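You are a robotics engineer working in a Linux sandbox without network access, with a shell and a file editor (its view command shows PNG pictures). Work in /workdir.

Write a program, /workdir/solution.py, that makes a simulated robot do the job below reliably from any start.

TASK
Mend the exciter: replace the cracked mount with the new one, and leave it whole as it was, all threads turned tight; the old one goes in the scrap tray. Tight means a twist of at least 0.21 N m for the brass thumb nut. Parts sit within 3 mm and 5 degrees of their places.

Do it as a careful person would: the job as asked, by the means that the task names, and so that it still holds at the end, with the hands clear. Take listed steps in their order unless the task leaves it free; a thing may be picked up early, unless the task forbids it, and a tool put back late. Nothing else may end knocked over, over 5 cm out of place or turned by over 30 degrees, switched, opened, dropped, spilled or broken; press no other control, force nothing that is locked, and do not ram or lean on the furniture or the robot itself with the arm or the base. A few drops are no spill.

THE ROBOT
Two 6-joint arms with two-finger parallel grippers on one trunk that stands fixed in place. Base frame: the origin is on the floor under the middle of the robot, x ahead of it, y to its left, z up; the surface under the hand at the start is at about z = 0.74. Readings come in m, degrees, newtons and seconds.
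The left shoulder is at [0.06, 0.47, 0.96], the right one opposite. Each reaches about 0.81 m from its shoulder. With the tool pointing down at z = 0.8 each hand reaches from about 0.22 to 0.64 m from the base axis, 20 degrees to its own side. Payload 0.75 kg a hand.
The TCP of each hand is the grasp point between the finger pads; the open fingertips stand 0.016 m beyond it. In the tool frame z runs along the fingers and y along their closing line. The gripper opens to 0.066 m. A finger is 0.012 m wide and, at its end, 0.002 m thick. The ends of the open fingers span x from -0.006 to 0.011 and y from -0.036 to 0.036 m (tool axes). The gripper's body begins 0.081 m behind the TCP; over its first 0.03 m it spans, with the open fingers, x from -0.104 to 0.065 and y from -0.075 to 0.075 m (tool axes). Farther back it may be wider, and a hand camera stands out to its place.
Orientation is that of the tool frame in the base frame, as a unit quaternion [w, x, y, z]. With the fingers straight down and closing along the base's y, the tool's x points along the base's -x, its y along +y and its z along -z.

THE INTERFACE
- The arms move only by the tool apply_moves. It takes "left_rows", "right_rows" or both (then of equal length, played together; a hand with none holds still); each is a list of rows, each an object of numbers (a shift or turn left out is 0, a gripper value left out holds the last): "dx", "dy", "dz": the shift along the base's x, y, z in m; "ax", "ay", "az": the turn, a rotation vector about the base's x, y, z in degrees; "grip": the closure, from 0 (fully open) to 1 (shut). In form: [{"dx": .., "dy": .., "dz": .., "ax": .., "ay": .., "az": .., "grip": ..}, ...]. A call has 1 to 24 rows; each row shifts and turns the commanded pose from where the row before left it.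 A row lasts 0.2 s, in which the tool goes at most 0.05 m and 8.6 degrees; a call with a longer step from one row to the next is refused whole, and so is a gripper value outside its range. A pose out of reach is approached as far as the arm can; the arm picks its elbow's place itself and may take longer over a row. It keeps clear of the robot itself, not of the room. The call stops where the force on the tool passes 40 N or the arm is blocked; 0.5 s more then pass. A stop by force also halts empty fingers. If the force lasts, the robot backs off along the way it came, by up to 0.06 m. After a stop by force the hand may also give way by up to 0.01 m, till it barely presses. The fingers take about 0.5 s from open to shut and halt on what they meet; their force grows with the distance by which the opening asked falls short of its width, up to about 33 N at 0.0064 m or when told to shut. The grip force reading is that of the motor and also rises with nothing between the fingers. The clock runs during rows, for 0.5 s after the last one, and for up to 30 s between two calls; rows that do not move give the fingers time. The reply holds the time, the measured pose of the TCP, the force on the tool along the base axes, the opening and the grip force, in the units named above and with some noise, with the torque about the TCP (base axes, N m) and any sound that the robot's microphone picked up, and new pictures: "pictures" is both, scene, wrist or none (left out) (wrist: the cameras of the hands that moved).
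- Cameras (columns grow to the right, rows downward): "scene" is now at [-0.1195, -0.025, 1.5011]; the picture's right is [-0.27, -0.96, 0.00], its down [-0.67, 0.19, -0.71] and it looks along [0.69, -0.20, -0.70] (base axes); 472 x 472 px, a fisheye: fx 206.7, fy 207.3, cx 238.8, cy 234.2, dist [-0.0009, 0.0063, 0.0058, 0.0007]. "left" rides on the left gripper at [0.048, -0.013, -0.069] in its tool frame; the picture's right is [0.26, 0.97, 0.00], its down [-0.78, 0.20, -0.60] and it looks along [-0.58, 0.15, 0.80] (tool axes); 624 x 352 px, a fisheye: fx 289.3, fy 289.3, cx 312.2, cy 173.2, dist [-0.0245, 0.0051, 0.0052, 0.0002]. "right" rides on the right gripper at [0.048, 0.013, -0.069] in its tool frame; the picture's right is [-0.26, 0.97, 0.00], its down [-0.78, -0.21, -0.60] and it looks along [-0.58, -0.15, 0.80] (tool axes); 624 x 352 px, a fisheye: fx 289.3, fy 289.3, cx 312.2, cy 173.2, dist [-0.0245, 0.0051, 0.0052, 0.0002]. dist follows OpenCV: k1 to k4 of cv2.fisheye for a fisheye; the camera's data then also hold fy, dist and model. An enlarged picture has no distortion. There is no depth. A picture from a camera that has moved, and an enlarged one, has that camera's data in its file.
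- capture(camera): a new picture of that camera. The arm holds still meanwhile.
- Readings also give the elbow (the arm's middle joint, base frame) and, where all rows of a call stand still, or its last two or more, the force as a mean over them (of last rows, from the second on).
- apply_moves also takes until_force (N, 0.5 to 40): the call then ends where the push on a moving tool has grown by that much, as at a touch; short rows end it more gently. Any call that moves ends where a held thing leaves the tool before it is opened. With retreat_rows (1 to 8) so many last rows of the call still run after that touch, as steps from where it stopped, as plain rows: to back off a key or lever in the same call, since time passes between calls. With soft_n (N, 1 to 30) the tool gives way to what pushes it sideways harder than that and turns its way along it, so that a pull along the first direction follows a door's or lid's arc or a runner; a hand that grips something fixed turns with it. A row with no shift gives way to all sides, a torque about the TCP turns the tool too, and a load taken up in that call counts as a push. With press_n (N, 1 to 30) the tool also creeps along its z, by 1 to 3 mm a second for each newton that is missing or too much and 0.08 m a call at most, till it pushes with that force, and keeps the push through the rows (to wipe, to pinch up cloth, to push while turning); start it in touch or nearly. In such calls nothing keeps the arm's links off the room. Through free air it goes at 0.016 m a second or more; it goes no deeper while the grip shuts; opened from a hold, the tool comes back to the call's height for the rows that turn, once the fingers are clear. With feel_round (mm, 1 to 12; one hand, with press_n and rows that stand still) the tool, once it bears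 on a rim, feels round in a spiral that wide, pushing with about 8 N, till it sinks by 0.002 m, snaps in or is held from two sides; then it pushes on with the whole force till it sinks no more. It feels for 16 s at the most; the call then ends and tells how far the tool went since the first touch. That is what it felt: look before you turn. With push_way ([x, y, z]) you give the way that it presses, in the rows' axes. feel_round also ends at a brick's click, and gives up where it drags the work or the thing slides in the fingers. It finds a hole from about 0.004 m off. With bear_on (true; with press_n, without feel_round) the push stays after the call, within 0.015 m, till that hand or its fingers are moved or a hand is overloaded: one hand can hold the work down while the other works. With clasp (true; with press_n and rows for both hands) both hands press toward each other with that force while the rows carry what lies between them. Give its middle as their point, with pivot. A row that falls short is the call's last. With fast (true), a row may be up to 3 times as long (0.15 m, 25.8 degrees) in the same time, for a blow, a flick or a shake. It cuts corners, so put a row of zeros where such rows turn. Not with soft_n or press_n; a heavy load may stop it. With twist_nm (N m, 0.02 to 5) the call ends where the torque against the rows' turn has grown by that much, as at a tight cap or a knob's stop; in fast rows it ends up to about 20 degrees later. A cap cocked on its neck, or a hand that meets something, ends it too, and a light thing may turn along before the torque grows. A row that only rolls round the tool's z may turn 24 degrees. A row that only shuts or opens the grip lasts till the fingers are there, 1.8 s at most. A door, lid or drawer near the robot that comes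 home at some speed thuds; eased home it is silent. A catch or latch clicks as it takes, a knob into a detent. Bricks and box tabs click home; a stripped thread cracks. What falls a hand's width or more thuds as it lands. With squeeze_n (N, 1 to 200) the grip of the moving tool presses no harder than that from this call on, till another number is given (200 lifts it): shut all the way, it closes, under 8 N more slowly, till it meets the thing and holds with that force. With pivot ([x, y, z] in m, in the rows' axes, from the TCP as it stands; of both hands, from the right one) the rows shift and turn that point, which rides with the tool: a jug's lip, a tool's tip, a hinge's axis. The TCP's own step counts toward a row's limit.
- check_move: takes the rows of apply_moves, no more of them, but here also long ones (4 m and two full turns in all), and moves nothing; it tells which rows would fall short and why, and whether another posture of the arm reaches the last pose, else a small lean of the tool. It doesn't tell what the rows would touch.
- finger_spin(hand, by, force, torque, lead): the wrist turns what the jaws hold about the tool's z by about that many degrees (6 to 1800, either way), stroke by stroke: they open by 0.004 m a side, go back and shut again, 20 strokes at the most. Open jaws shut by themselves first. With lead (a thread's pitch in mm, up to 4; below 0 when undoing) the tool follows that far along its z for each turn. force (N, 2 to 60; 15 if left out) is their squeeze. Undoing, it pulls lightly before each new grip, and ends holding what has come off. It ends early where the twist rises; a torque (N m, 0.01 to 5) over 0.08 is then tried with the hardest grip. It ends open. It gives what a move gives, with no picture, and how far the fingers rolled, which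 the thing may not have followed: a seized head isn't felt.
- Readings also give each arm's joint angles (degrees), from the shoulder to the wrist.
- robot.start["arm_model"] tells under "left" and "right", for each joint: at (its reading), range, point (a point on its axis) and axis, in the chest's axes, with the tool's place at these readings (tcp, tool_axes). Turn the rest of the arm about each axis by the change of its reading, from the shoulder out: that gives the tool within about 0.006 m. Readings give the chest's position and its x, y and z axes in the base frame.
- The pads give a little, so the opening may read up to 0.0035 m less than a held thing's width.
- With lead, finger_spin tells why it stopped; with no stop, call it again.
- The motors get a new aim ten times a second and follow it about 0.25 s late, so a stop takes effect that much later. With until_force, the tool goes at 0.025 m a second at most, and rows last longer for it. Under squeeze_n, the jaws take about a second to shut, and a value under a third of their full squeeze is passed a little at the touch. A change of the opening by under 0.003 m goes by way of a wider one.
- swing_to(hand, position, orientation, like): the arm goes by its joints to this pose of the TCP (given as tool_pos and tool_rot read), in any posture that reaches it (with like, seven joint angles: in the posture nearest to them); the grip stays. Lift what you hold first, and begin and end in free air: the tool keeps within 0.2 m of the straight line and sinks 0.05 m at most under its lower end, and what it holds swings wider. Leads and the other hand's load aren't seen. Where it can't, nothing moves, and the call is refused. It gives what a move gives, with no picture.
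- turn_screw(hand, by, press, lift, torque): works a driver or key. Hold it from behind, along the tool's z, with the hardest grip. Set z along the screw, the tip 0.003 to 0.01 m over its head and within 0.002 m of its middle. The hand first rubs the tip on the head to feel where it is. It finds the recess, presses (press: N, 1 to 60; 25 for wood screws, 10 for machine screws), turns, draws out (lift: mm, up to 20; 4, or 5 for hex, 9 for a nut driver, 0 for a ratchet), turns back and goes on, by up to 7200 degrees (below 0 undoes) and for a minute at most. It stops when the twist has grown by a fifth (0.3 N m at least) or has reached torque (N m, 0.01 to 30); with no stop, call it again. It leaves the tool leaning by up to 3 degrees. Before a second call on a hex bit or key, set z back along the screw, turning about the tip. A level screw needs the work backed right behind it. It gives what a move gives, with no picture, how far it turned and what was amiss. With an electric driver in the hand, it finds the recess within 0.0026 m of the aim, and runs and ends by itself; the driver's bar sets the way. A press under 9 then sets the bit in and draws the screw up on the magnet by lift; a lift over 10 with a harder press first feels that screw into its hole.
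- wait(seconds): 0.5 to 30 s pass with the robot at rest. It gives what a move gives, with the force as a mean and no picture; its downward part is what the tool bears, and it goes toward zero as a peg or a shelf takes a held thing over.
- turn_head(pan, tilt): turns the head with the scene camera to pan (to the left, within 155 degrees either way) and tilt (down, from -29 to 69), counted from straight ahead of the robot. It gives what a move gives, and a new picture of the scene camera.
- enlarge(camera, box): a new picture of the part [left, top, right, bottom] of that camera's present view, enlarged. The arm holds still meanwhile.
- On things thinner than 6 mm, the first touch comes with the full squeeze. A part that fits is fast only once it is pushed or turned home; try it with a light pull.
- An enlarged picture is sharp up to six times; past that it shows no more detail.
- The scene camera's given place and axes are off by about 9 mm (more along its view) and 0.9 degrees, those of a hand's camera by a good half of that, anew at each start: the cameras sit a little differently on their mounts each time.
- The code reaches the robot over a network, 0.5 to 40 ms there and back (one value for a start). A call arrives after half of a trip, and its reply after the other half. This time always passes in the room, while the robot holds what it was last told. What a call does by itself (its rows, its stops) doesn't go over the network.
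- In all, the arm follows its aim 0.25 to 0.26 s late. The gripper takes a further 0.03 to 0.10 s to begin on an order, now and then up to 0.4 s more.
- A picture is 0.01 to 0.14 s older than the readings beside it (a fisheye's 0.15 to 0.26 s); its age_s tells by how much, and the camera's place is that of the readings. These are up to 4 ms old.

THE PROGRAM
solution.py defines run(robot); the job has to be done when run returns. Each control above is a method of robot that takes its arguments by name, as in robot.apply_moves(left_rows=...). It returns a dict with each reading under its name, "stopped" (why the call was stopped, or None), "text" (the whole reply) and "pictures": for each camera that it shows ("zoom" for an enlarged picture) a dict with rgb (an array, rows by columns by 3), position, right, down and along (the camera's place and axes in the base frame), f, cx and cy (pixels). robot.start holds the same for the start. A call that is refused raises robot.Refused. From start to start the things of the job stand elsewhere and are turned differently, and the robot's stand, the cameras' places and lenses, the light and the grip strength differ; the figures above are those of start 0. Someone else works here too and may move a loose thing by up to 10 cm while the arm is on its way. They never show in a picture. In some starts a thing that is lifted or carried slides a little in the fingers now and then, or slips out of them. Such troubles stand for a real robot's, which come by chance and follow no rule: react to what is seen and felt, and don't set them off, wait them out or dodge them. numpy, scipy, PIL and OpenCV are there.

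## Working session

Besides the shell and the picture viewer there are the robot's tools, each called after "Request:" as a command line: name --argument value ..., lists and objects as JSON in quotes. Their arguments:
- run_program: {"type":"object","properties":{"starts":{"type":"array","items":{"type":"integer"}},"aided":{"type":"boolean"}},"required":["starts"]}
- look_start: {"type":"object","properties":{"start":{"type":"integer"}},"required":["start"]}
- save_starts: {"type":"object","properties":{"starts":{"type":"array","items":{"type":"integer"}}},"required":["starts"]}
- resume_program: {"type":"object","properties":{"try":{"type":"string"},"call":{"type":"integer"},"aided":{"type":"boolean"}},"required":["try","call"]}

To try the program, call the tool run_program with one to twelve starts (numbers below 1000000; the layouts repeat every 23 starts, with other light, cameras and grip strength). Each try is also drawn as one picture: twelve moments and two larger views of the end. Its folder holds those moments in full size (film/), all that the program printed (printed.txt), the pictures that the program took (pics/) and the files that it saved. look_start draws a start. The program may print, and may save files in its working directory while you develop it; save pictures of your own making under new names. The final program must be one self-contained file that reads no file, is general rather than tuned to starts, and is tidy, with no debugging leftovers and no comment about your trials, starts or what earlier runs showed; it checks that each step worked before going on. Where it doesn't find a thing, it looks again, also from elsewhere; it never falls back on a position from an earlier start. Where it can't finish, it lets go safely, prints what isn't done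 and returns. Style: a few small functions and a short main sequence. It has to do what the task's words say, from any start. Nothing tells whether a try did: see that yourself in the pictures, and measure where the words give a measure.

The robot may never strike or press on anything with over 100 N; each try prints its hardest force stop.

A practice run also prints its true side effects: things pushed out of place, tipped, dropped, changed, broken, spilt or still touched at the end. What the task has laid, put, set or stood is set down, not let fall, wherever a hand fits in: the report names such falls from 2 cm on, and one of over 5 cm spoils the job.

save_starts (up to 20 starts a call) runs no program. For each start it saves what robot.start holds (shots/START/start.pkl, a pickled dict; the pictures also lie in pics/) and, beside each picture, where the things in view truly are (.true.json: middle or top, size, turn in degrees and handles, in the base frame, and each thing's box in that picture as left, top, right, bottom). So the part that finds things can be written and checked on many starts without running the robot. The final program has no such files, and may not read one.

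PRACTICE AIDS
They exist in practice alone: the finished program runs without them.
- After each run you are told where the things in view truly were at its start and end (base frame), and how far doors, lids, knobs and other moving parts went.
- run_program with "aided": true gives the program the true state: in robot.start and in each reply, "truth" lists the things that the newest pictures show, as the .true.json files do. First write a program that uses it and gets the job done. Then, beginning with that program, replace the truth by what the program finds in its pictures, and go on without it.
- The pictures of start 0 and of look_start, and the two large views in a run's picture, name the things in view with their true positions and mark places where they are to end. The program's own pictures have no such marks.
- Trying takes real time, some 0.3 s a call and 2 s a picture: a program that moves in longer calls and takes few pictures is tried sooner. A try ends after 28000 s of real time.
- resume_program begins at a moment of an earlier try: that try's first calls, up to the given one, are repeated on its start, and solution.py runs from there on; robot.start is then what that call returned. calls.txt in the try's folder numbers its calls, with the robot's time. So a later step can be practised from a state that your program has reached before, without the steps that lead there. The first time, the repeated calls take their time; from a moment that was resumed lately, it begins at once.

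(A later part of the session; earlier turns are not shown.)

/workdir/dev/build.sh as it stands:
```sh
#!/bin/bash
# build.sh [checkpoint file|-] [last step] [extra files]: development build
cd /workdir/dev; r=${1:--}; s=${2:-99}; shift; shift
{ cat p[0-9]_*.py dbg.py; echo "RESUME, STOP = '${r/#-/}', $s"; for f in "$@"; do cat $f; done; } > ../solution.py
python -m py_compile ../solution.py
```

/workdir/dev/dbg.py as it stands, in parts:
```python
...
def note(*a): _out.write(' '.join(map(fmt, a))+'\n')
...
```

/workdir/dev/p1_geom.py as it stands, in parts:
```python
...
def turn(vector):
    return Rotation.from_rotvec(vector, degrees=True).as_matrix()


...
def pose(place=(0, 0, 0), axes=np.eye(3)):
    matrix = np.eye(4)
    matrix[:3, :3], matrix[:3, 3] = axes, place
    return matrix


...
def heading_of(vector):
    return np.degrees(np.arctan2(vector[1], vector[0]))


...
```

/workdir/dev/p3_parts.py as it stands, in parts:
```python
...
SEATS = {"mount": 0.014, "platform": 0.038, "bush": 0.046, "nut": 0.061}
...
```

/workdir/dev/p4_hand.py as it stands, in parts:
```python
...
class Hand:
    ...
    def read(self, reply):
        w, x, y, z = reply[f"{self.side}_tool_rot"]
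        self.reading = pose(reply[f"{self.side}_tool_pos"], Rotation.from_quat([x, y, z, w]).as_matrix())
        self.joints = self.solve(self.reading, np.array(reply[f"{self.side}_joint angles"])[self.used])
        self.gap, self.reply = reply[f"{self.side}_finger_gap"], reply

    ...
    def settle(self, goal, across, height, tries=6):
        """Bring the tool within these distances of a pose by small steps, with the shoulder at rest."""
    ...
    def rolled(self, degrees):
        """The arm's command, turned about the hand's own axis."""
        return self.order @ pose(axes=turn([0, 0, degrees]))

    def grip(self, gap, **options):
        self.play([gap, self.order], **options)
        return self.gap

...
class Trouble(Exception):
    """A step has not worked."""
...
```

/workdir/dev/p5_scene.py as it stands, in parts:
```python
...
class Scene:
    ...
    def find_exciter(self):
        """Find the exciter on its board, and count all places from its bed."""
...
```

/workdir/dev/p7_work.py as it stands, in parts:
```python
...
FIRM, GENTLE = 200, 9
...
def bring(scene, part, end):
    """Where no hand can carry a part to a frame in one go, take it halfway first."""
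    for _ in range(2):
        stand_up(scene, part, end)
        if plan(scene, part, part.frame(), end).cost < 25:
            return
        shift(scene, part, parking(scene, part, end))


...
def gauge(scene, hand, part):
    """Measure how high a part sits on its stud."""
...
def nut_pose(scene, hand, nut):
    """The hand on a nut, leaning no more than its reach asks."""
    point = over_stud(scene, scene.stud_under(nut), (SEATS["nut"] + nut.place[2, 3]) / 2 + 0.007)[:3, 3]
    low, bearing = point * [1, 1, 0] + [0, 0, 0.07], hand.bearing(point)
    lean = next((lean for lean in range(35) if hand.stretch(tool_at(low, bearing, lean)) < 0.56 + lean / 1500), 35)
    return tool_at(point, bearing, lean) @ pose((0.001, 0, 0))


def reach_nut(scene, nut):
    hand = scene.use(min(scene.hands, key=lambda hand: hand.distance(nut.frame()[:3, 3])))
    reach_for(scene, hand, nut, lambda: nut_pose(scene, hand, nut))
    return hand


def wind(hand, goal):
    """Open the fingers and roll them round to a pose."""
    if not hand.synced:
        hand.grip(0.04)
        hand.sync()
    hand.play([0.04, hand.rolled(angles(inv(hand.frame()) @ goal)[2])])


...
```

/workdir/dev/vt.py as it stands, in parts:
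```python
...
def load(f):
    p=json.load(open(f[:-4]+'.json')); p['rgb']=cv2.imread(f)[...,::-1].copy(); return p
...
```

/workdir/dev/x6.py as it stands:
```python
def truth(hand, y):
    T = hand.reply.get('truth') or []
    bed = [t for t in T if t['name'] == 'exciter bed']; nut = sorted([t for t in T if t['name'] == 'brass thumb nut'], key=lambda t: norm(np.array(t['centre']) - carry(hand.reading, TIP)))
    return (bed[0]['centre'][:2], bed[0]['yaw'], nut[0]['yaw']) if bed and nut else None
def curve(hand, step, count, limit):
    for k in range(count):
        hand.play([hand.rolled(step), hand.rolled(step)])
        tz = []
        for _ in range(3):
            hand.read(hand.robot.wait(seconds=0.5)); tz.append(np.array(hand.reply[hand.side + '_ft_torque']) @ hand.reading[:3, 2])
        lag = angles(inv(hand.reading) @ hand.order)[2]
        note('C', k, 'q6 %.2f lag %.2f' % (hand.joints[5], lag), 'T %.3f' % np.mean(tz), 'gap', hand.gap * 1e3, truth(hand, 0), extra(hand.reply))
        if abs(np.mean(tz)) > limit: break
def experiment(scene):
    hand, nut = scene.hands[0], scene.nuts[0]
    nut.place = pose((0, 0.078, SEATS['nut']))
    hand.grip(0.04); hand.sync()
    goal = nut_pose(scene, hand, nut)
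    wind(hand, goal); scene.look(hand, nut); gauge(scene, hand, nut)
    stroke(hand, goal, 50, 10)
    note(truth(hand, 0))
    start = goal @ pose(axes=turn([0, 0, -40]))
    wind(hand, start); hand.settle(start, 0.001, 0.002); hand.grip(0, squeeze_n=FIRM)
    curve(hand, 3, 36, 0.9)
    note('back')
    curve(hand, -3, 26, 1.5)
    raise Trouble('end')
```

```bash
cd /workdir/dev; python - <<'E'
s=open('x6.py').read()
s=s[:s.index('def experiment')]+'''def experiment(scene):
    scene.find_exciter()
    nut = scene.nuts[1]
    hand = reach_nut(scene, nut)
    goal = nut_pose(scene, hand, nut)
    gauge(scene, hand, nut); nut.place = pose((0, -0.078, SEATS['nut']))
    start = goal @ pose(axes=turn([0, 0, 10]))
    wind(hand, start); hand.settle(start, 0.001, 0.002); hand.grip(0, squeeze_n=FIRM)
    note('undo')
    curve(hand, -2, 25, 0.9)
    note('tighten')
    curve(hand, 2, 45, 1.2)
    note('back')
    curve(hand, -2, 25, 1.5)
    raise Trouble('end')
'''
s=s.replace("[hand.rolled(step), hand.rolled(step)]","[hand.rolled(step)]").replace("range(3)","range(2)")
open('x6.py','w').write(s)
E
./build.sh - 99 x6.py
```

```text
(no output)
```

Request:
run_program --starts '[11]' --aided true

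```text
start 11: the program ran to its end; ended at 302 s after 308 calls; force stops 0; side effects: ex nut is still touched; picture: runs/032_start11/film.png
truly, at the start (base frame, m): exciter bed middle [0.495, 0.015, 0.791], turned -90.0 degrees; motor platform middle [0.495, 0.015, 0.817], turned -90.0 degrees; mount middle [0.436, 0.271, 0.764], turned 131.0 degrees; top bush middle [0.495, 0.093, 0.805], turned -90.0 degrees; mount middle [0.495, -0.063, 0.778], turned -90.0 degrees; top bush middle [0.495, -0.063, 0.805], turned -90.0 degrees; brass thumb nut middle [0.495, 0.093, 0.82], turned -90.0 degrees; brass thumb nut middle [0.495, -0.063, 0.82], turned -90.0 degrees; cracked mount middle [0.495, 0.093, 0.778], turned -90.0 degrees; scrap tray top [0.47, -0.23, 0.756], turned -90.0 degrees; scrap tray middle [0.47, -0.23, 0.767], turned -90.0 degrees; exciter repair board middle [0.53, 0.015, 0.746], turned -90.0 degrees
truly, at the end (base frame, m): exciter bed middle [0.496, 0.016, 0.791], turned -90.0 degrees; motor platform middle [0.496, 0.016, 0.817], turned -90.0 degrees; mount middle [0.436, 0.271, 0.764], turned 131.0 degrees; top bush middle [0.496, 0.094, 0.805], turned -90.0 degrees; mount middle [0.496, -0.062, 0.778], turned -90.0 degrees; top bush middle [0.496, -0.062, 0.805], turned -90.0 degrees; brass thumb nut middle [0.496, 0.094, 0.82], turned -90.0 degrees; brass thumb nut middle [0.496, -0.062, 0.82], turned -71.0 degrees; cracked mount middle [0.496, 0.094, 0.778], turned -90.0 degrees; scrap tray top [0.47, -0.23, 0.756], turned -90.0 degrees; exciter repair board middle [0.53, 0.015, 0.746], turned -90.0 degrees; scrap tray middle [0.47, -0.23, 0.767], turned -90.0 degrees; exciter leaflet middle [0.789, -0.023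, 0.873], turned -88.0 degrees
FAILED experiment n run
    if 'experiment' in globals(): words = 'experiment'; experiment(scene)
                                                        ~~~~~~~~~~^^^^^^^
  File "solution.py", line 1374, in experiment
    raise Trouble('end')
<run_path>.Trouble: end
```

```bash
cd /workdir/runs/032_start11; grep -v '^   mv\|^look\|  shot\|locate\|settle' notes.txt | cut -c1-200 | head -110
```

```text
exciter [485.1 27.0 4.9] 0.80
cal right 0.86
at r tip [-1.8 -78.5 66.3] z [5.5 5.3] F [0.3 1.6 -1.4] Tz 0.00 gap 44.30 0.00 q6 1.3 t 34.7 
  GAUGE right nut -0.15
undo
C 0 q6 9.72 lag -0.13 T 0.073 gap 28.20 ([0.495, 0.015], -90.0, -88.0) []
C 1 q6 8.29 lag -0.68 T 0.131 gap 28.20 ([0.495, 0.015], -90.0, -87.0) []
C 2 q6 6.10 lag -0.50 T 0.075 gap 28.20 ([0.495, 0.015], -90.0, -84.0) []
C 3 q6 4.03 lag -0.43 T 0.075 gap 28.20 ([0.495, 0.015], -90.0, -82.0) []
C 4 q6 1.94 lag -0.32 T 0.066 gap 28.20 ([0.495, 0.015], -90.0, -80.0) []
C 5 q6 -0.18 lag -0.38 T 0.087 gap 28.20 ([0.495, 0.015], -90.0, -78.0) []
C 6 q6 -2.05 lag -0.41 T 0.115 gap 28.20 ([0.495, 0.015], -90.0, -75.0) []
C 7 q6 -3.61 lag -0.76 T 0.108 gap 28.10 ([0.495, 0.015], -90.0, -73.0) []
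C 8 q6 -5.76 lag -0.60 T 0.089 gap 28.10 ([0.495, 0.015], -90.0, -71.0) []
C 9 q6 -8.15 lag -0.31 T 0.077 gap 28.10 ([0.495, 0.015], -90.0, -68.0) []
C 10 q6 -9.80 lag -0.66 T 0.076 gap 28.10 ([0.495, 0.015], -90.0, -67.0) []
C 11 q6 -12.12 lag -0.35 T 0.080 gap 28.00 ([0.495, 0.015], -90.0, -64.0) []
C 12 q6 -13.86 lag -0.60 T 0.076 gap 28.00 ([0.495, 0.015], -90.0, -62.0) []
C 13 q6 -16.00 lag -0.39 T 0.071 gap 28.00 ([0.495, 0.015], -90.0, -59.0) []
C 14 q6 -18.07 lag -0.39 T 0.065 gap 28.30 ([0.495, 0.015], -90.0, -56.0) []
C 15 q6 -19.98 lag -0.47 T 0.069 gap 27.20 ([0.495, 0.015], -90.0, -51.0) []
C 16 q6 -21.56 lag -0.88 T 0.116 gap 27.20 ([0.495, 0.015], -90.0, -50.0) []
C 17 q6 -23.53 lag -0.90 T 0.113 gap 27.20 ([0.495, 0.015], -90.0, -47.0) []
C 18 q6 -25.47 lag -0.93 T 0.105 gap 27.20 ([0.495, 0.015], -90.0, -45.0) []
C 19 q6 -27.54 lag -0.86 T 0.125 gap 27.20 ([0.495, 0.015], -90.0, -43.0) []
C 20 q6 -29.44 lag -0.88 T 0.093 gap 27.20 ([0.495, 0.015], -90.0, -41.0) []
C 21 q6 -31.65 lag -0.68 T 0.118 gap 27.20 ([0.495, 0.015], -90.0, -39.0) []
C 22 q6 -34.12 lag -0.32 T 0.066 gap 27.20 ([0.495, 0.015], -90.0, -36.0) []
C 23 q6 -35.89 lag -0.53 T 0.124 gap 27.20 ([0.495, 0.015], -90.0, -34.0) []
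C 24 q6 -37.85 lag -0.57 T 0.122 gap 27.20 ([0.495, 0.015], -90.0, -32.0) []
tighten
C 0 q6 -36.42 lag 0.05 T -0.059 gap 27.20 ([0.495, 0.015], -90.0, -33.0) []
C 1 q6 -34.62 lag 0.26 T 0.013 gap 27.20 ([0.495, 0.015], -90.0, -35.0) []
C 2 q6 -32.67 lag 0.31 T -0.004 gap 27.20 ([0.495, 0.015], -90.0, -37.0) []
C 3 q6 -30.52 lag 0.17 T -0.051 gap 27.20 ([0.495, 0.015], -90.0, -39.0) []
C 4 q6 -28.54 lag 0.20 T 0.004 gap 27.00 ([0.495, 0.015], -90.0, -41.0) []
C 5 q6 -26.67 lag 0.31 T -0.012 gap 27.00 ([0.495, 0.015], -90.0, -43.0) []
C 6 q6 -25.12 lag 0.75 T -0.090 gap 27.00 ([0.495, 0.015], -90.0, -44.0) []
C 7 q6 -22.37 lag 0.12 T -0.031 gap 26.90 ([0.495, 0.015], -90.0, -47.0) []
C 8 q6 -20.56 lag 0.38 T -0.005 gap 26.90 ([0.495, 0.015], -90.0, -49.0) []
C 9 q6 -18.75 lag 0.46 T -0.050 gap 26.90 ([0.495, 0.015], -90.0, -50.0) []
C 10 q6 -16.39 lag 0.21 T -0.026 gap 26.90 ([0.495, 0.015], -90.0, -53.0) []
C 11 q6 -14.42 lag 0.20 T -0.038 gap 27.10 ([0.495, 0.015], -90.0, -54.0) []
C 12 q6 -12.65 lag 0.34 T -0.056 gap 27.10 ([0.495, 0.015], -90.0, -56.0) []
C 13 q6 -10.43 lag 0.30 T -0.056 gap 27.10 ([0.495, 0.015], -90.0, -58.0) []
C 14 q6 -9.13 lag 0.74 T -0.120 gap 26.90 ([0.495, 0.015], -90.0, -60.0) []
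C 15 q6 -6.75 lag 0.55 T -0.060 gap 26.90 ([0.495, 0.015], -90.0, -62.0) []
C 16 q6 -4.62 lag 0.27 T -0.082 gap 26.90 ([0.495, 0.015], -90.0, -64.0) []
C 17 q6 -2.56 lag 0.39 T -0.027 gap 26.90 ([0.495, 0.015], -90.0, -66.0) []
C 18 q6 -1.28 lag 0.99 T -0.148 gap 26.90 ([0.495, 0.015], -90.0, -67.0) []
C 19 q6 0.79 lag 0.93 T -0.144 gap 26.80 ([0.495, 0.015], -90.0, -69.0) []
C 20 q6 3.25 lag 0.57 T -0.090 gap 26.80 ([0.495, 0.015], -90.0, -71.0) []
C 21 q6 5.01 lag 0.75 T -0.124 gap 26.80 ([0.495, 0.015], -90.0, -73.0) []
C 22 q6 6.79 lag 0.93 T -0.156 gap 26.80 ([0.495, 0.015], -90.0, -75.0) []
C 23 q6 8.48 lag 1.22 T -0.162 gap 26.80 ([0.495, 0.015], -90.0, -77.0) []
C 24 q6 10.90 lag 0.79 T -0.130 gap 26.90 ([0.495, 0.015], -90.0, -79.0) []
C 25 q6 12.71 lag 1.01 T -0.177 gap 26.90 ([0.495, 0.015], -90.0, -81.0) []
C 26 q6 14.49 lag 1.23 T -0.189 gap 26.90 ([0.495, 0.015], -90.0, -82.0) []
C 27 q6 16.88 lag 0.87 T -0.178 gap 26.90 ([0.495, 0.015], -90.0, -85.0) []
C 28 q6 18.66 lag 1.09 T -0.170 gap 26.90 ([0.495, 0.015], -90.0, -86.0) []
C 29 q6 20.90 lag 0.86 T -0.188 gap 26.80 ([0.495, 0.015], -90.0, -88.0) []
C 30 q6 22.50 lag 1.21 T -0.186 gap 26.80 ([0.495, 0.015], -90.0, -90.0) []
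C 31 q6 24.43 lag 1.22 T -0.227 gap 27.00 ([0.495, 0.015], -90.0, -92.0) []
C 32 q6 26.59 lag 1.14 T -0.222 gap 27.00 ([0.495, 0.015], -90.0, -94.0) []
C 33 q6 28.40 lag 1.28 T -0.255 gap 27.00 ([0.496, 0.015], -90.0, -96.0) []
C 34 q6 30.62 lag 1.08 T -0.249 gap 27.00 ([0.496, 0.015], -90.0, -98.0) []
C 35 q6 32.36 lag 1.35 T -0.292 gap 27.10 ([0.496, 0.015], -90.0, -100.0) []
C 36 q6 34.17 lag 1.50 T -0.324 gap 27.10 ([0.496, 0.015], -90.0, -101.0) []
C 37 q6 35.96 lag 1.78 T -0.351 gap 27.10 ([0.496, 0.015], -90.0, -103.0) []
C 38 q6 38.23 lag 1.48 T -0.372 gap 27.50 ([0.496, 0.015], -90.0, -105.0) []
C 39 q6 39.85 lag 1.87 T -0.390 gap 27.50 ([0.496, 0.015], -90.0, -107.0) []
C 40 q6 42.06 lag 1.69 T -0.398 gap 27.60 ([0.496, 0.015], -90.0, -108.0) []
C 41 q6 43.62 lag 2.08 T -0.478 gap 27.50 ([0.496, 0.015], -90.0, -109.0) []
C 42 q6 45.52 lag 2.25 T -0.474 gap 27.60 ([0.496, 0.015], -90.0, -111.0) []
C 43 q6 47.44 lag 2.30 T -0.532 gap 28.00 ([0.496, 0.015], -90.0, -113.0) []
C 44 q6 49.79 lag 2.00 T -0.508 gap 27.60 ([0.496, 0.015], -90.0, -114.0) []
back
C 0 q6 49.33 lag 0.33 T -0.080 gap 27.60 ([0.496, 0.016], -90.0, -114.0) []
C 1 q6 47.64 lag -0.06 T 0.076 gap 27.50 ([0.496, 0.016], -90.0, -114.0) []
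C 2 q6 46.11 lag -0.58 T 0.134 gap 27.40 ([0.496, 0.016], -90.0, -113.0) []
C 3 q6 44.67 lag -1.08 T 0.249 gap 27.50 ([0.496, 0.016], -90.0, -113.0) []
C 4 q6 42.65 lag -1.14 T 0.299 gap 27.50 ([0.496, 0.016], -90.0, -112.0) []
C 5 q6 40.80 lag -1.30 T 0.318 gap 27.50 ([0.496, 0.016], -90.0, -110.0) []
C 6 q6 38.51 lag -1.00 T 0.302 gap 27.50 ([0.496, 0.016], -90.0, -109.0) []
C 7 q6 36.43 lag -0.93 T 0.277 gap 27.50 ([0.496, 0.016], -90.0, -107.0) []
C 8 q6 34.38 lag -0.86 T 0.261 gap 27.40 ([0.496, 0.016], -90.0, -104.0) []
C 9 q6 32.05 lag -0.55 T 0.214 gap 27.40 ([0.496, 0.016], -90.0, -102.0) []
C 10 q6 30.15 lag -0.71 T 0.186 gap 27.40 ([0.496, 0.016], -90.0, -100.0) []
C 11 q6 28.10 lag -0.62 T 0.204 gap 27.60 ([0.496, 0.016], -90.0, -98.0) []
C 12 q6 26.12 lag -0.67 T 0.138 gap 27.60 ([0.496, 0.016], -90.0, -96.0) []
C 13 q6 24.13 lag -0.69 T 0.122 gap 27.60 ([0.496, 0.016], -90.0, -94.0) []
C 14 q6 22.00 lag -0.57 T 0.095 gap 27.50 ([0.496, 0.016], -90.0, -92.0) []
C 15 q6 19.89 lag -0.48 T 0.077 gap 27.50 ([0.496, 0.016], -90.0, -90.0) []
C 16 q6 17.66 lag -0.23 T 0.091 gap 27.50 ([0.496, 0.016], -90.0, -87.0) []
C 17 q6 15.77 lag -0.33 T 0.133 gap 27.00 ([0.496, 0.016], -90.0, -85.0) []
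C 18 q6 13.97 lag -0.43 T 0.084 gap 27.00 ([0.496, 0.016], -90.0, -83.0) []
C 19 q6 11.73 lag -0.17 T 0.080 gap 27.00 ([0.496, 0.016], -90.0, -81.0) []
C 20 q6 10.02 lag -0.50 T 0.113 gap 26.90 ([0.496, 0.016], -90.0, -79.0) []
C 21 q6 7.87 lag -0.32 T 0.074 gap 26.90 ([0.496, 0.016], -90.0, -77.0) []
C 22 q6 5.76 lag -0.26 T 0.102 gap 26.90 ([0.496, 0.016], -90.0, -75.0) []
C 23 q6 4.00 lag -0.56 T 0.079 gap 26.90 ([0.496, 0.016], -90.0, -73.0) []
C 24 q6 1.81 lag -0.38 T 0.082 gap 26.90 ([0.496, 0.016], -90.0, -71.0) []
Traceback (most recent call last):
  File "solution.py", line 1335, in run
    if 'experiment' in globals(): words = 'experiment'; experiment(scene)
                                                        ~~~~~~~~~~^^^^^^^
  File "solution.py", line 1374, in experiment
    raise Trouble('end')
<run_path>.Trouble: end
```

```bash
cd /workdir/dev; python - <<'E'
s=open('x6.py').read()
s=s[:s.index('def experiment')]+'''def experiment(scene):
    scene.find_exciter()
    nut = scene.nuts[1]
    hand = reach_nut(scene, nut)
    goal = nut_pose(scene, hand, nut)
    gauge(scene, hand, nut); nut.place = pose((0, -0.078, SEATS['nut']))
    start = goal @ pose(axes=turn([0, 0, -(heading_of(goal[:2, 1]) * 0 + 30)]))
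    wind(hand, start); hand.settle(start, 0.001, 0.002); note(truth(hand, 0)); hand.grip(0, squeeze_n=FIRM); note(truth(hand, 0))
    note('tighten')
    curve(hand, 2, 50, 2.0)
    note('back')
    curve(hand, -3, 25, 2.5)
    raise Trouble('end')
'''
open('x6.py','w').write(s)
E
./build.sh - 99 x6.py
```

```text
(no output)
```

Request:
run_program --starts '[5]' --aided true

```text
start 5: the program ran to its end; ended at 260 s after 252 calls; force stops 0; side effects: none; picture: runs/033_start5/film.png
truly, at the start (base frame, m): exciter bed middle [0.49, 0.025, 0.791], turned -91.0 degrees; motor platform middle [0.49, 0.025, 0.817], turned -91.0 degrees; mount middle [0.423, 0.294, 0.764], turned 13.0 degrees; top bush middle [0.492, 0.103, 0.805], turned -91.0 degrees; mount middle [0.489, -0.053, 0.778], turned -91.0 degrees; top bush middle [0.489, -0.053, 0.805], turned -91.0 degrees; brass thumb nut middle [0.492, 0.103, 0.82], turned -91.0 degrees; brass thumb nut middle [0.489, -0.053, 0.82], turned -91.0 degrees; cracked mount middle [0.492, 0.103, 0.778], turned -91.0 degrees; scrap tray top [0.46, -0.219, 0.756], turned -91.0 degrees; exciter repair board middle [0.525, 0.024, 0.746], turned -91.0 degrees; scrap tray middle [0.46, -0.219, 0.767], turned -91.0 degrees
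truly, at the end (base frame, m): exciter bed middle [0.5, 0.029, 0.791], turned -88.0 degrees; motor platform middle [0.5, 0.029, 0.817], turned -88.0 degrees; mount middle [0.424, 0.294, 0.764], turned 13.0 degrees; top bush middle [0.498, 0.107, 0.805], turned -88.0 degrees; mount middle [0.503, -0.049, 0.778], turned -88.0 degrees; top bush middle [0.503, -0.049, 0.805], turned -88.0 degrees; brass thumb nut middle [0.498, 0.107, 0.82], turned -88.0 degrees; brass thumb nut middle [0.503, -0.049, 0.82], turned -121.0 degrees; cracked mount middle [0.498, 0.107, 0.778], turned -88.0 degrees; scrap tray top [0.461, -0.218, 0.756], turned -91.0 degrees; exciter repair board middle [0.526, 0.025, 0.746], turned -91.0 degrees; scrap tray middle [0.461, -0.218, 0.767], turned -91.0 degrees; exciter leaflet middle [0.784, -0.018, 0.873], turned -91.0 degrees
FAILED experiment n run
    if 'experiment' in globals(): words = 'experiment'; experiment(scene)
                                                        ~~~~~~~~~~^^^^^^^
  File "solution.py", line 1372, in experiment
    raise Trouble('end')
<run_path>.Trouble: end
```

```bash
cd /workdir/runs/033_start5; grep -v '^   mv\|^look\|  shot\|locate\|settle' notes.txt | cut -c1-200 | head -84
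```

```text
exciter [488.7 28.1 -1.8] 0.80
cal right 0.82
at r tip [-0.9 -78.5 67.0] z [7.1 7.1] F [-4.4 -2.8 -0.2] Tz -0.01 gap 44.30 0.00 q6 -2.5 t 37.3 
  GAUGE right nut -0.04
([0.49, 0.025], -91.0, -91.0)
([0.491, 0.025], -91.0, -91.0)
tighten
C 0 q6 -30.95 lag -0.04 T -0.004 gap 27.60 ([0.491, 0.025], -91.0, -91.0) []
C 1 q6 -28.85 lag -0.18 T 0.033 gap 27.40 ([0.491, 0.025], -91.0, -91.0) []
C 2 q6 -27.19 lag 0.16 T -0.053 gap 27.40 ([0.491, 0.025], -91.0, -91.0) []
C 3 q6 -25.35 lag 0.35 T -0.068 gap 27.40 ([0.491, 0.025], -91.0, -92.0) []
C 4 q6 -23.16 lag 0.19 T -0.115 gap 27.10 ([0.491, 0.025], -91.0, -94.0) []
C 5 q6 -21.57 lag 0.59 T -0.128 gap 27.10 ([0.491, 0.025], -91.0, -95.0) []
C 6 q6 -19.46 lag 0.42 T -0.134 gap 27.10 ([0.491, 0.025], -91.0, -97.0) []
C 7 q6 -17.41 lag 0.47 T -0.164 gap 26.90 ([0.491, 0.025], -91.0, -99.0) []
C 8 q6 -15.81 lag 0.88 T -0.203 gap 26.90 ([0.491, 0.025], -91.0, -100.0) []
C 9 q6 -13.85 lag 0.93 T -0.203 gap 26.90 ([0.491, 0.025], -91.0, -102.0) []
C 10 q6 -11.89 lag 0.97 T -0.249 gap 26.90 ([0.491, 0.025], -91.0, -103.0) []
C 11 q6 -9.96 lag 1.08 T -0.268 gap 26.90 ([0.491, 0.025], -91.0, -105.0) []
C 12 q6 -8.31 lag 1.31 T -0.354 gap 26.90 ([0.491, 0.025], -91.0, -106.0) []
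C 13 q6 -6.25 lag 1.25 T -0.333 gap 26.90 ([0.491, 0.025], -91.0, -108.0) []
C 14 q6 -4.56 lag 1.53 T -0.380 gap 27.00 ([0.491, 0.025], -91.0, -109.0) []
C 15 q6 -2.89 lag 1.78 T -0.422 gap 27.00 ([0.491, 0.025], -91.0, -110.0) []
C 16 q6 -1.02 lag 1.92 T -0.502 gap 27.00 ([0.491, 0.026], -91.0, -112.0) []
C 17 q6 0.75 lag 2.22 T -0.528 gap 27.10 ([0.491, 0.026], -91.0, -113.0) []
C 18 q6 2.88 lag 2.04 T -0.531 gap 27.20 ([0.491, 0.026], -91.0, -115.0) []
C 19 q6 5.07 lag 1.86 T -0.495 gap 27.20 ([0.491, 0.026], -91.0, -115.0) []
C 20 q6 6.96 lag 2.04 T -0.439 gap 27.40 ([0.491, 0.026], -91.0, -116.0) []
C 21 q6 9.21 lag 1.86 T -0.496 gap 27.40 ([0.491, 0.026], -91.0, -117.0) []
C 22 q6 10.93 lag 2.06 T -0.522 gap 28.20 ([0.491, 0.026], -91.0, -118.0) []
C 23 q6 13.12 lag 1.91 T -0.473 gap 28.00 ([0.491, 0.026], -91.0, -119.0) []
C 24 q6 15.17 lag 1.78 T -0.438 gap 28.10 ([0.491, 0.026], -91.0, -119.0) []
C 25 q6 16.83 lag 2.13 T -0.517 gap 28.20 ([0.491, 0.026], -91.0, -120.0) []
C 26 q6 18.94 lag 2.00 T -0.431 gap 28.30 ([0.491, 0.026], -91.0, -120.0) []
C 27 q6 20.90 lag 2.01 T -0.453 gap 28.60 ([0.491, 0.026], -91.0, -121.0) []
C 28 q6 23.21 lag 1.80 T -0.446 gap 28.60 ([0.491, 0.026], -91.0, -122.0) []
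C 29 q6 25.20 lag 1.81 T -0.428 gap 28.70 ([0.491, 0.026], -91.0, -122.0) []
C 30 q6 27.29 lag 1.85 T -0.405 gap 28.70 ([0.492, 0.026], -91.0, -122.0) []
C 31 q6 30.52 lag 0.46 T -0.073 gap 28.00 ([0.492, 0.026], -91.0, -123.0) []
C 32 q6 32.46 lag 0.50 T -0.087 gap 27.70 ([0.492, 0.027], -91.0, -122.0) []
C 33 q6 34.18 lag 0.76 T -0.108 gap 27.30 ([0.492, 0.027], -91.0, -122.0) []
C 34 q6 35.76 lag 1.14 T -0.148 gap 27.10 ([0.492, 0.027], -91.0, -122.0) []
C 35 q6 37.89 lag 1.07 T -0.147 gap 27.10 ([0.492, 0.027], -91.0, -122.0) []
C 36 q6 39.61 lag 1.34 T -0.213 gap 26.40 ([0.492, 0.027], -91.0, -122.0) []
C 37 q6 41.48 lag 1.50 T -0.238 gap 26.60 ([0.492, 0.027], -91.0, -123.0) []
C 38 q6 43.46 lag 1.55 T -0.238 gap 26.20 ([0.493, 0.027], -91.0, -123.0) []
C 39 q6 45.38 lag 1.71 T -0.309 gap 26.10 ([0.493, 0.027], -91.0, -123.0) []
C 40 q6 47.23 lag 1.87 T -0.338 gap 26.10 ([0.493, 0.027], -91.0, -123.0) []
C 41 q6 48.75 lag 2.23 T -0.399 gap 26.10 ([0.493, 0.027], -91.0, -123.0) []
C 42 q6 52.46 lag 0.43 T -0.018 gap 0.00 ([0.5, 0.029], -88.0, -121.0) []
STOPPED stopped in row 1 (right hand): the held thing left the tool; the commanded pose is now the measured one
C 43 q6 52.68 lag -0.00 T -0.008 gap 0.00 ([0.5, 0.029], -88.0, -121.0) []
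C 44 q6 54.51 lag 0.28 T 0.016 gap 0.00 ([0.5, 0.029], -88.0, -121.0) []
C 45 q6 56.79 lag 0.08 T -0.008 gap 0.00 ([0.5, 0.029], -88.0, -121.0) []
C 46 q6 58.40 lag 0.45 T -0.056 gap 0.00 ([0.5, 0.029], -88.0, -121.0) []
C 47 q6 60.52 lag 0.49 T 0.013 gap 0.00 ([0.5, 0.029], -88.0, -121.0) []
C 48 q6 62.61 lag 0.38 T 0.017 gap 0.00 ([0.5, 0.029], -88.0, -121.0) []
C 49 q6 64.57 lag 0.50 T -0.044 gap 0.00 ([0.5, 0.029], -88.0, -121.0) []
back
C 0 q6 61.84 lag 0.08 T 0.032 gap 0.00 ([0.5, 0.029], -88.0, -121.0) []
C 1 q6 58.83 lag 0.09 T 0.013 gap 0.00 ([0.5, 0.029], -88.0, -121.0) []
C 2 q6 55.70 lag 0.13 T -0.013 gap 0.00 ([0.5, 0.029], -88.0, -121.0) []
C 3 q6 52.50 lag 0.24 T 0.002 gap 0.00 ([0.5, 0.029], -88.0, -121.0) []
C 4 q6 49.55 lag 0.12 T -0.012 gap 0.00 ([0.5, 0.029], -88.0, -121.0) []
C 5 q6 46.68 lag 0.00 T 0.009 gap 0.00 ([0.5, 0.029], -88.0, -121.0) []
C 6 q6 43.37 lag 0.21 T 0.012 gap 0.00 ([0.5, 0.029], -88.0, -121.0) []
C 7 q6 40.30 lag 0.20 T 0.007 gap 0.00 ([0.5, 0.029], -88.0, -121.0) []
C 8 q6 37.20 lag 0.30 T -0.010 gap 0.00 ([0.5, 0.029], -88.0, -121.0) []
C 9 q6 34.39 lag 0.06 T 0.014 gap 0.00 ([0.5, 0.029], -88.0, -121.0) []
C 10 q6 30.98 lag 0.27 T 0.004 gap 0.00 ([0.5, 0.029], -88.0, -121.0) []
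C 11 q6 27.97 lag 0.28 T -0.024 gap 0.00 ([0.5, 0.029], -88.0, -121.0) []
C 12 q6 25.16 lag -0.05 T -0.018 gap 0.00 ([0.5, 0.029], -88.0, -121.0) []
C 13 q6 21.89 lag 0.20 T -0.023 gap 0.00 ([0.5, 0.029], -88.0, -121.0) []
C 14 q6 19.12 lag -0.01 T 0.036 gap 0.00 ([0.5, 0.029], -88.0, -121.0) []
C 15 q6 16.02 lag 0.03 T -0.004 gap 0.00 ([0.5, 0.029], -88.0, -121.0) []
C 16 q6 12.76 lag 0.21 T 0.014 gap 0.00 ([0.5, 0.029], -88.0, -121.0) []
C 17 q6 9.84 lag 0.07 T 0.001 gap 0.00 ([0.5, 0.029], -88.0, -121.0) []
C 18 q6 6.85 lag 0.07 T 0.019 gap 0.00 ([0.5, 0.029], -88.0, -121.0) []
C 19 q6 3.74 lag 0.08 T 0.010 gap 0.00 ([0.5, 0.029], -88.0, -121.0) []
C 20 q6 0.66 lag 0.25 T 0.055 gap 0.00 ([0.5, 0.029], -88.0, -121.0) []
C 21 q6 -2.08 lag -0.07 T 0.018 gap 0.00 ([0.5, 0.029], -88.0, -121.0) []
C 22 q6 -5.29 lag 0.13 T 0.052 gap 0.00 ([0.5, 0.029], -88.0, -121.0) []
C 23 q6 -8.30 lag 0.18 T -0.011 gap 0.00 ([0.5, 0.029], -88.0, -121.0) []
C 24 q6 -11.16 lag 0.05 T -0.012 gap 0.00 ([0.5, 0.029], -88.0, -121.0) []
```

```bash
cd /workdir/runs; for d in 027_start0 027_start5 027_start11 027_start12; do echo $d; grep '^shut' $d/notes.txt | head -3 | cut -c1-150; done; ls
```

```text
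027_start0
shut r tip [0.1 -77.7 71.2] z [8.4 5.6] F [-0.3 -1.4 5.6] Tz -0.04 gap 26.70 33.20 q6 -3.2 t 279.8 
shut r tip [1.5 -77.5 50.6] z [12.1 8.4] F [-1.1 -1.0 6.2] Tz -0.01 gap 28.40 33.20 q6 -3.8 t 318.6 
shut l tip [-0.9 78.3 72.9] z [17.1 -19.0] F [6.0 -8.1 -0.6] Tz -0.01 gap 27.40 32.70 q6 -2.1 t 577.3 
027_start5
shut r tip [0.1 -77.3 73.0] z [10.6 10.8] F [1.0 1.0 -0.1] Tz 0.03 gap 28.70 33.50 q6 -2.3 t 228.1 
shut r tip [0.6 -77.4 50.0] z [10.6 10.7] F [-4.6 -4.3 1.0] Tz -0.03 gap 28.80 32.80 q6 -2.3 t 272.2 
shut l tip [0.5 77.4 72.9] z [11.7 -9.6] F [3.2 -2.3 9.3] Tz -0.02 gap 26.80 32.80 q6 3.7 t 505.9 
027_start11
shut r tip [1.0 -76.6 72.9] z [12.2 11.6] F [2.8 4.1 0.7] Tz -0.02 gap 27.80 33.00 q6 1.6 t 202.2 
shut r tip [-0.4 -78.3 51.8] z [10.5 9.9] F [7.2 7.4 1.3] Tz -0.01 gap 28.80 32.90 q6 1.2 t 248.4 
shut l tip [-0.7 78.4 71.3] z [11.0 -9.7] F [1.3 0.1 7.2] Tz 0.03 gap 26.90 32.90 q6 -4.6 t 476.3 
027_start12
shut l tip [1.0 -78.1 72.5] z [20.6 -15.8] F [0.2 0.3 0.6] Tz -0.01 gap 28.80 33.10 q6 5.1 t 506.1 
shut l tip [0.8 -79.2 52.8] z [14.8 -19.7] F [8.5 -5.5 0.1] Tz -0.04 gap 28.60 32.60 q6 -17.4 t 548.9 
shut l tip [-0.5 78.7 72.5] z [13.5 -6.3] F [0.0 0.9 6.5] Tz -0.02 gap 29.10 33.30 q6 5.6 t 769.6 
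002_start1
003_start0
005_start0
006_start0
006_start7
007_start0
007_start11
007_start13
007_start3
008_start0
009_start0
010_start0
011_start0
012_start0
013_start0
014_start0
015_start0
016_start0
016_start11
016_start12
016_start13
017_start0
018_start0
019_start0
019_start11
019_start12
020_start0
020_start11
020_start12
020_start13
021_start13
022_start11
023_start11
024_start11
025_start1
025_start10
025_start12
025_start16
025_start18
025_start2
025_start3
025_start7
026_start0
026_start11
026_start12
026_start5
027_start0
027_start11
027_start12
027_start5
028_start11
029_start11
030_start11
031_start11
032_start11
033_start5
```

```bash
cd /workdir/runs/030_start11; python - <<'E'
import pickle, numpy as np
from scipy.spatial.transform import Rotation as R
np.set_printoptions(precision=1,suppress=True,linewidth=200)
L=pickle.load(open('log.pkl','rb'))
def tr(r,y):
    T=r.get('truth') or []
    nut=[t for t in T if t['name']=='brass thumb nut' and abs(t['centre'][1]-y)<0.02]
    return np.array(nut[0]['centre'][:2])*1e3
for side,y,rng in (('left',0.092,range(232,262)),('right',-0.064,range(420,472))):
  p0=None
  for i in rng:
    n,kw,r=L[i]
    w,x,yy,z=r[side+'_tool_rot']; M=R.from_quat([x,yy,z,w]).as_matrix()
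    p=(np.array(r[side+'_tool_pos'])+M[:,2]*0.014)*1e3
    if p0 is None: p0=p; n0=tr(r,y)
    rows=kw.get(side+'_rows',[]); q=r[side+'_joint angles']
    print(i+368, n[:5], len(rows), 'GRIP' if kw.get('squeeze_n') else '    ', 'q',np.array(q)[[0,1,3,4,5,6]], 'axis',p-p0,'nut',tr(r,y)-n0, 'F',np.array(r[side+'_contact_force']))
E
```

```text
600 apply 1      q [40.3 46.6 56.8  1.7 69.3 -2.8] axis [0. 0. 0.] nut [0. 0.] F [-1.3  1.1  3.3]
601 apply 6      q [40.3 47.8 57.3  1.8 67.5 -3.3] axis [  1.1  -1.1 -14.1] nut [0. 0.] F [ 2.4 -2.3  4.2]
602 apply 4      q [40.3 48.  57.4  1.5 67.4 46.9] axis [  1.2   0.3 -16.3] nut [0. 0.] F [-7.1  6.4 -0.2]
603 apply 6 GRIP q [ 40.4  48.1  57.5   1.8  67.5 -52.3] axis [ -1.1  -0.9 -17.8] nut [0. 0.] F [-7.1  5.1  3.3]
604 apply 6      q [40.4 48.1 57.7  1.7 67.2 45.8] axis [ -0.6  -0.7 -18.9] nut [0. 0.] F [ 5.1 -4.6  1.9]
605 apply 2      q [40.7 48.1 56.9  0.5 68.3 47.9] axis [  0.3   0.  -15. ] nut [0. 0.] F [-1.8  2.6 -1.6]
606 apply 6 GRIP q [ 40.9  48.1  56.9   0.4  68.4 -50.9] axis [ -1.2  -0.9 -15. ] nut [0. 0.] F [ 1.9 -2.6  0.2]
607 apply 6      q [40.9 48.1 56.8  0.2 68.3 46.6] axis [  0.   -0.7 -14.4] nut [0. 0.] F [-2.9  2.8 -1.4]
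608 apply 6 GRIP q [ 40.9  48.1  56.8   0.3  68.5 -52.3] axis [ -1.3  -0.9 -14.3] nut [0. 0.] F [-0.8  1.2  0.6]
609 apply 6      q [40.9 48.  56.7  0.3 68.1 46.8] axis [  0.6  -1.7 -13.6] nut [0. 0.] F [ 9.6 -8.5 -0.8]
610 apply 6 GRIP q [ 41.   48.   56.8   0.3  68.4 -51.7] axis [ -1.1  -1.6 -14. ] nut [0. 0.] F [-4.4  4.   0.1]
611 apply 6      q [41.  48.  56.8  0.2 68.1 46.6] axis [  0.1  -2.1 -13.6] nut [0. 0.] F [ 4.6 -3.9  0. ]
612 apply 2      q [40.7 48.  56.8  0.5 68.2 47.9] axis [  1.   -0.  -13.6] nut [0. 0.] F [ 0.1  0.1 -1.3]
613 apply 6 GRIP q [ 40.8  48.   56.8   0.6  68.6 -51. ] axis [ -1.3  -0.5 -13.5] nut [0. 0.] F [-6.8  3.3 -1. ]
614 apply 4      q [40.7 48.  56.8  0.3 68.4 -3.5] axis [  0.9   0.4 -13.7] nut [0. 0.] F [ 4.6 -3.7 -0.1]
615 apply 1      q [40.7 48.  56.9  0.3 68.4 -3.4] axis [  0.9   0.4 -13.6] nut [0. 0.] F [ 4.5 -4.2 -1. ]
616 apply 4      q [40.7 47.9 56.9  0.4 68.4 47.5] axis [  1.1   0.6 -13.5] nut [0. 0.] F [ 2.2 -1.2  0. ]
617 apply 6 GRIP q [ 40.8  47.9  57.    0.7  68.4 -51.3] axis [ -1.   -0.9 -13.3] nut [0. 0.] F [ 9.7 -9.3  3.5]
618 apply 6      q [40.6 47.9 57.   0.3 68.3 46.7] axis [  0.7   1.1 -13.4] nut [0. 0.] F [ 6.1 -5.9 -0.7]
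619 apply 6 GRIP q [ 40.8  47.9  57.    0.6  68.5 -52.3] axis [ -1.1  -0.6 -13. ] nut [0. 0.] F [ 0.  -1.1  0. ]
620 apply 6      q [40.6 47.8 56.9  0.2 68.5 46.5] axis [  1.    1.7 -12.8] nut [0. 0.] F [-8.4  8.  -2.6]
621 apply 2      q [40.6 47.8 57.1  0.6 67.6 47.7] axis [  2.1  -0.8 -13.4] nut [0. 0.] F [ 9.  -7.7  1.1]
622 apply 6 GRIP q [ 40.8  47.8  57.8   0.7  67.2 -51.3] axis [ -0.9  -1.2 -16.7] nut [0. 0.] F [ 1.  -0.4 -0.9]
623 apply 6      q [40.7 47.8 57.8  0.3 67.1 46.5] axis [  0.9   0.6 -16.5] nut [0. 0.] F [ 2.6 -2.2  0.6]
624 apply 6 GRIP q [ 40.7  47.8  57.9   0.8  67.2 -52.6] axis [ -0.9  -0.3 -16.7] nut [0. 0.] F [ 1.  -2.5 -0.1]
625 apply 6      q [40.7 47.8 57.9  0.6 67.1 46.3] axis [  0.3   0.1 -16.6] nut [0. 0.] F [ 9.5 -7.9 -0.6]
626 apply 6 GRIP q [ 40.7  47.7  58.    0.7  67.2 -52.2] axis [ -0.6   0.1 -16.8] nut [0. 0.] F [-3.1  3.5  0. ]
627 apply 4      q [40.7 47.7 57.9  0.5 67.1 -3.6] axis [  0.3   0.2 -16.8] nut [0. 0.] F [ 2.9 -2.5 -1.2]
628 apply 1      q [40.7 47.7 57.9  0.5 67.1 -3.4] axis [  0.4   0.2 -16.6] nut [0. 0.] F [-3.4  3.2 -1.7]
629 apply 4      q [40.7 47.7 57.9  0.4 67.1 47.8] axis [  0.7   0.5 -16.3] nut [0. 0.] F [ 4.1 -4.1  0.1]
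788 apply 7      q [43.4 53.3 47.8 -2.6 71.1  0.8] axis [0. 0. 0.] nut [0. 0.] F [-10.3  -9.   -0.1]
789 apply 4      q [ 43.4  53.7  47.   -2.6  71.6 -48.7] axis [ 0.3  0.7 -0.5] nut [0. 0.] F [-15.  -13.3  -0.4]
790 apply 6 GRIP q [43.4 53.8 47.3 -2.7 71.4 50.2] axis [-0.1 -0.5 -3.3] nut [1. 0.] F [-11.8 -10.   -0.3]
791 apply 6      q [ 43.4  53.8  47.4  -2.5  71.3 -47.8] axis [-0.5  0.3 -3.5] nut [1. 0.] F [-12.4 -11.3  -0.8]
792 apply 2      q [ 43.4  53.8  46.8  -2.5  71.3 -49.1] axis [ 1.3  1.9 -0.6] nut [1. 0.] F [-5.7 -5.4 -2.4]
793 apply 6 GRIP q [43.1 53.9 46.5 -2.8 71.6 49.9] axis [ 4.5 -0.7  1.5] nut [3. 0.] F [-7.  -9.3  0.1]
794 apply 6      q [ 43.3  53.8  46.1  -2.4  71.4 -47.9] axis [4.1 3.2 3.4] nut [3. 0.] F [ 1.7  0.7 -2.2]
795 apply 2      q [ 43.3  53.8  46.7  -2.4  71.3 -49.6] axis [2.3 2.3 0.5] nut [3. 0.] F [9.4 8.7 1.2]
796 apply 6 GRIP q [43.2 53.8 47.  -2.9 71.2 49.7] axis [ 3.3 -0.7 -1.1] nut [3. 0.] F [-2.  -4.6 -0.3]
797 apply 6      q [ 43.4  53.8  46.6  -2.7  71.6 -47.6] axis [2.1 1.5 0.9] nut [3. 0.] F [-6.2 -7.2 -2.1]
798 apply 6 GRIP q [43.3 53.8 47.1 -3.  71.1 50.7] axis [ 3.2 -0.3 -1.2] nut [3. 0.] F [ 1.6 -0.8  0.5]
799 apply 6      q [ 43.4  53.8  46.8  -2.7  71.3 -47.4] axis [ 1.5  1.8 -0.1] nut [3. 0.] F [-3.9 -4.  -1.2]
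800 apply 6 GRIP q [43.2 53.8 47.  -3.  71.2 51.2] axis [ 3.5 -0.7 -0.7] nut [3. 0.] F [-0.6 -2.6  1. ]
801 apply 4      q [43.4 53.8 47.  -2.7 71.1  1.9] axis [ 1.5  2.  -0.3] nut [3. 0.] F [-4.6 -4.  -1.2]
802 apply 1      q [43.5 53.8 47.  -2.7 71.1  1.8] axis [ 1.6  2.2 -0.2] nut [3. 0.] F [-7.2 -5.2 -1.6]
803 apply 4      q [ 43.5  53.7  47.   -2.6  71.2 -48.6] axis [1.  2.5 0. ] nut [3. 0.] F [ 1.4  1.5 -0.8]
804 apply 6 GRIP q [43.2 53.7 47.  -2.8 71.1 49.9] axis [ 3.7 -0.7 -0.4] nut [3. 0.] F [4.  2.1 2. ]
805 apply 6      q [ 43.4  53.7  46.7  -2.6  71.4 -47.6] axis [1.9 1.4 0.9] nut [3. 0.] F [-7.4 -7.5 -1.5]
806 apply 6 GRIP q [43.2 53.7 46.8 -3.  71.4 51.6] axis [ 3.7 -0.7  0.9] nut [3. 0.] F [ 2.  -1.4  1.6]
807 apply 6      q [ 43.4  53.7  46.9  -2.7  71.1 -48.4] axis [2.3 1.7 0.3] nut [3. 0.] F [ 0.7  0.  -0.3]
808 apply 6 GRIP q [43.2 53.7 46.9 -2.8 71.4 50.6] axis [ 3.3 -0.6  0.3] nut [3. 0.] F [2.3 0.  0.4]
809 apply 6      q [ 43.4  53.7  46.9  -2.8  71.2 -47.5] axis [2.2 1.7 0.6] nut [3. 0.] F [ 4.8  2.8 -0.1]
810 apply 6 GRIP q [43.2 53.7 46.7 -2.9 71.5 51.2] axis [ 3.9 -1.   1.3] nut [3. 0.] F [8.3 4.9 3.7]
811 apply 6      q [ 43.4  53.7  46.8  -2.8  71.2 -48. ] axis [2.5 1.8 0.8] nut [3. 0.] F [8.8 7.7 1.6]
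812 apply 6 GRIP q [43.1 53.7 46.6 -2.9 71.6 50.8] axis [ 4.7 -0.8  2.7] nut [4. 0.] F [10.5  7.4  7.1]
813 apply 4      q [43.3 53.6 46.7 -2.6 71.3  2. ] axis [2.7 2.1 2.5] nut [4. 0.] F [3.2 3.3 1.1]
814 apply 1      q [43.3 53.6 46.7 -2.5 71.3  1.7] axis [2.5 2.2 2.3] nut [4. 0.] F [6.  5.8 1.1]
815 apply 4      q [ 43.4  53.6  46.7  -2.7  71.4 -48.9] axis [2.4 1.8 2.2] nut [4. 0.] F [-7.4 -6.6 -1.7]
816 apply 2      q [ 43.3  53.6  47.1  -2.6  70.  -49.3] axis [5.4 3.9 1.1] nut [4. 0.] F [8.8 9.  1.7]
817 apply 6 GRIP q [43.  53.6 47.7 -2.6 69.8 49.6] axis [ 5.9 -0.2 -2.3] nut [4. 0.] F [-1.  -2.9  1.4]
818 apply 6      q [ 43.1  53.6  47.5  -2.7  69.6 -47.6] axis [ 6.7  1.9 -0.7] nut [4. 0.] F [-9.2 -9.  -1.9]
819 apply 6 GRIP q [42.9 53.6 47.6 -2.6 69.8 50.7] axis [ 7.3 -0.4 -1.4] nut [5. 0.] F [ 1.2 -2.5  0.9]
820 apply 6      q [ 43.   53.6  47.4  -2.5  69.8 -47.6] axis [ 6.   1.7 -0.2] nut [5. 0.] F [-10.7 -10.9  -2. ]
821 apply 6 GRIP q [42.9 53.6 47.5 -2.6 69.9 50.7] axis [ 7.1 -0.2 -1. ] nut [6. 0.] F [-7.7 -9.5  0.6]
822 apply 6      q [ 43.1  53.6  47.5  -2.6  69.6 -47.5] axis [ 6.4  2.2 -0.6] nut [6. 0.] F [ 2.4  1.8 -0.4]
823 apply 6 GRIP q [43.  53.6 47.4 -2.7 70.1 51.2] axis [ 6.6 -0.4 -0.6] nut [6. 0.] F [-6.2 -7.7 -0.4]
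824 apply 6      q [ 43.   53.6  47.3  -2.4  69.9 -48.5] axis [6.6 1.8 0.5] nut [6. 0.] F [7.5 6.8 0.9]
825 apply 6 GRIP q [42.9 53.6 47.7 -2.6 69.7 50.2] axis [ 7.2 -0.3 -1.5] nut [7. 0.] F [-4.9 -5.6  0.1]
826 apply 4      q [43.1 53.6 47.7 -2.6 69.5  2.4] axis [ 6.1  1.6 -1.4] nut [7. 0.] F [-7.1 -8.1 -1.7]
827 apply 1      q [43.1 53.6 47.6 -2.6 69.5  2.1] axis [ 6.2  1.9 -1.2] nut [7. 0.] F [-6.4 -6.6 -1. ]
828 apply 4      q [ 43.2  53.5  47.4  -2.8  69.9 -48.3] axis [5.8 1.8 0. ] nut [7. 0.] F [-0.3 -1.2  0. ]
829 apply 2      q [ 43.3  53.6  47.   -2.7  69.4 -49.2] axis [7.2 5.7 2.4] nut [7. 0.] F [-3.5 -3.1 -0.7]
830 apply 2      q [ 43.3  53.5  47.4  -2.7  68.8 -48.8] axis [7.5 6.2 1. ] nut [7. 0.] F [9.  8.1 1. ]
831 apply 6 GRIP q [42.6 53.5 47.5 -2.8 69.  49.9] axis [11.8 -0.4 -0. ] nut [7. 0.] F [-1.3 -4.5  1.4]
832 apply 6      q [ 43.   53.5  47.5  -2.5  68.8 -47.7] axis [8.8 4.  0.1] nut [7. 0.] F [-8.2 -7.7 -1.8]
833 apply 6 GRIP q [42.6 53.4 48.1 -2.7 68.4 50.6] axis [11.4 -0.3 -1.4] nut [8. 0.] F [12.5  7.8  6.7]
834 apply 6      q [ 43.1  53.4  47.7  -2.6  68.5 -47.9] axis [9.4 4.5 1.1] nut [8. 0.] F [3.3 3.  0.8]
835 apply 2      q [ 43.3  53.4  46.8  -2.7  69.9 -49.1] axis [6.9 5.5 4.7] nut [8. 0.] F [-10.1 -10.1  -2.1]
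836 apply 2      q [ 43.3  53.4  47.   -2.7  69.1 -49.1] axis [8.  6.8 4.3] nut [8. 0.] F [3.2 2.4 2.2]
837 apply 2      q [ 43.2  53.4  47.3  -2.5  68.6 -49. ] axis [8.8 7.  2.6] nut [8. 0.] F [6.9 7.1 1.7]
838 apply 2      q [ 43.2  53.4  48.2  -2.7  67.8 -49. ] axis [ 8.5  5.8 -1.4] nut [8. 0.] F [-0.5 -0.7 -0.5]
839 apply 6 GRIP q [42.7 53.3 48.4 -2.9 67.9 50. ] axis [11.8 -0.1 -2.2] nut [8. 1.] F [4.  0.8 2.8]
```

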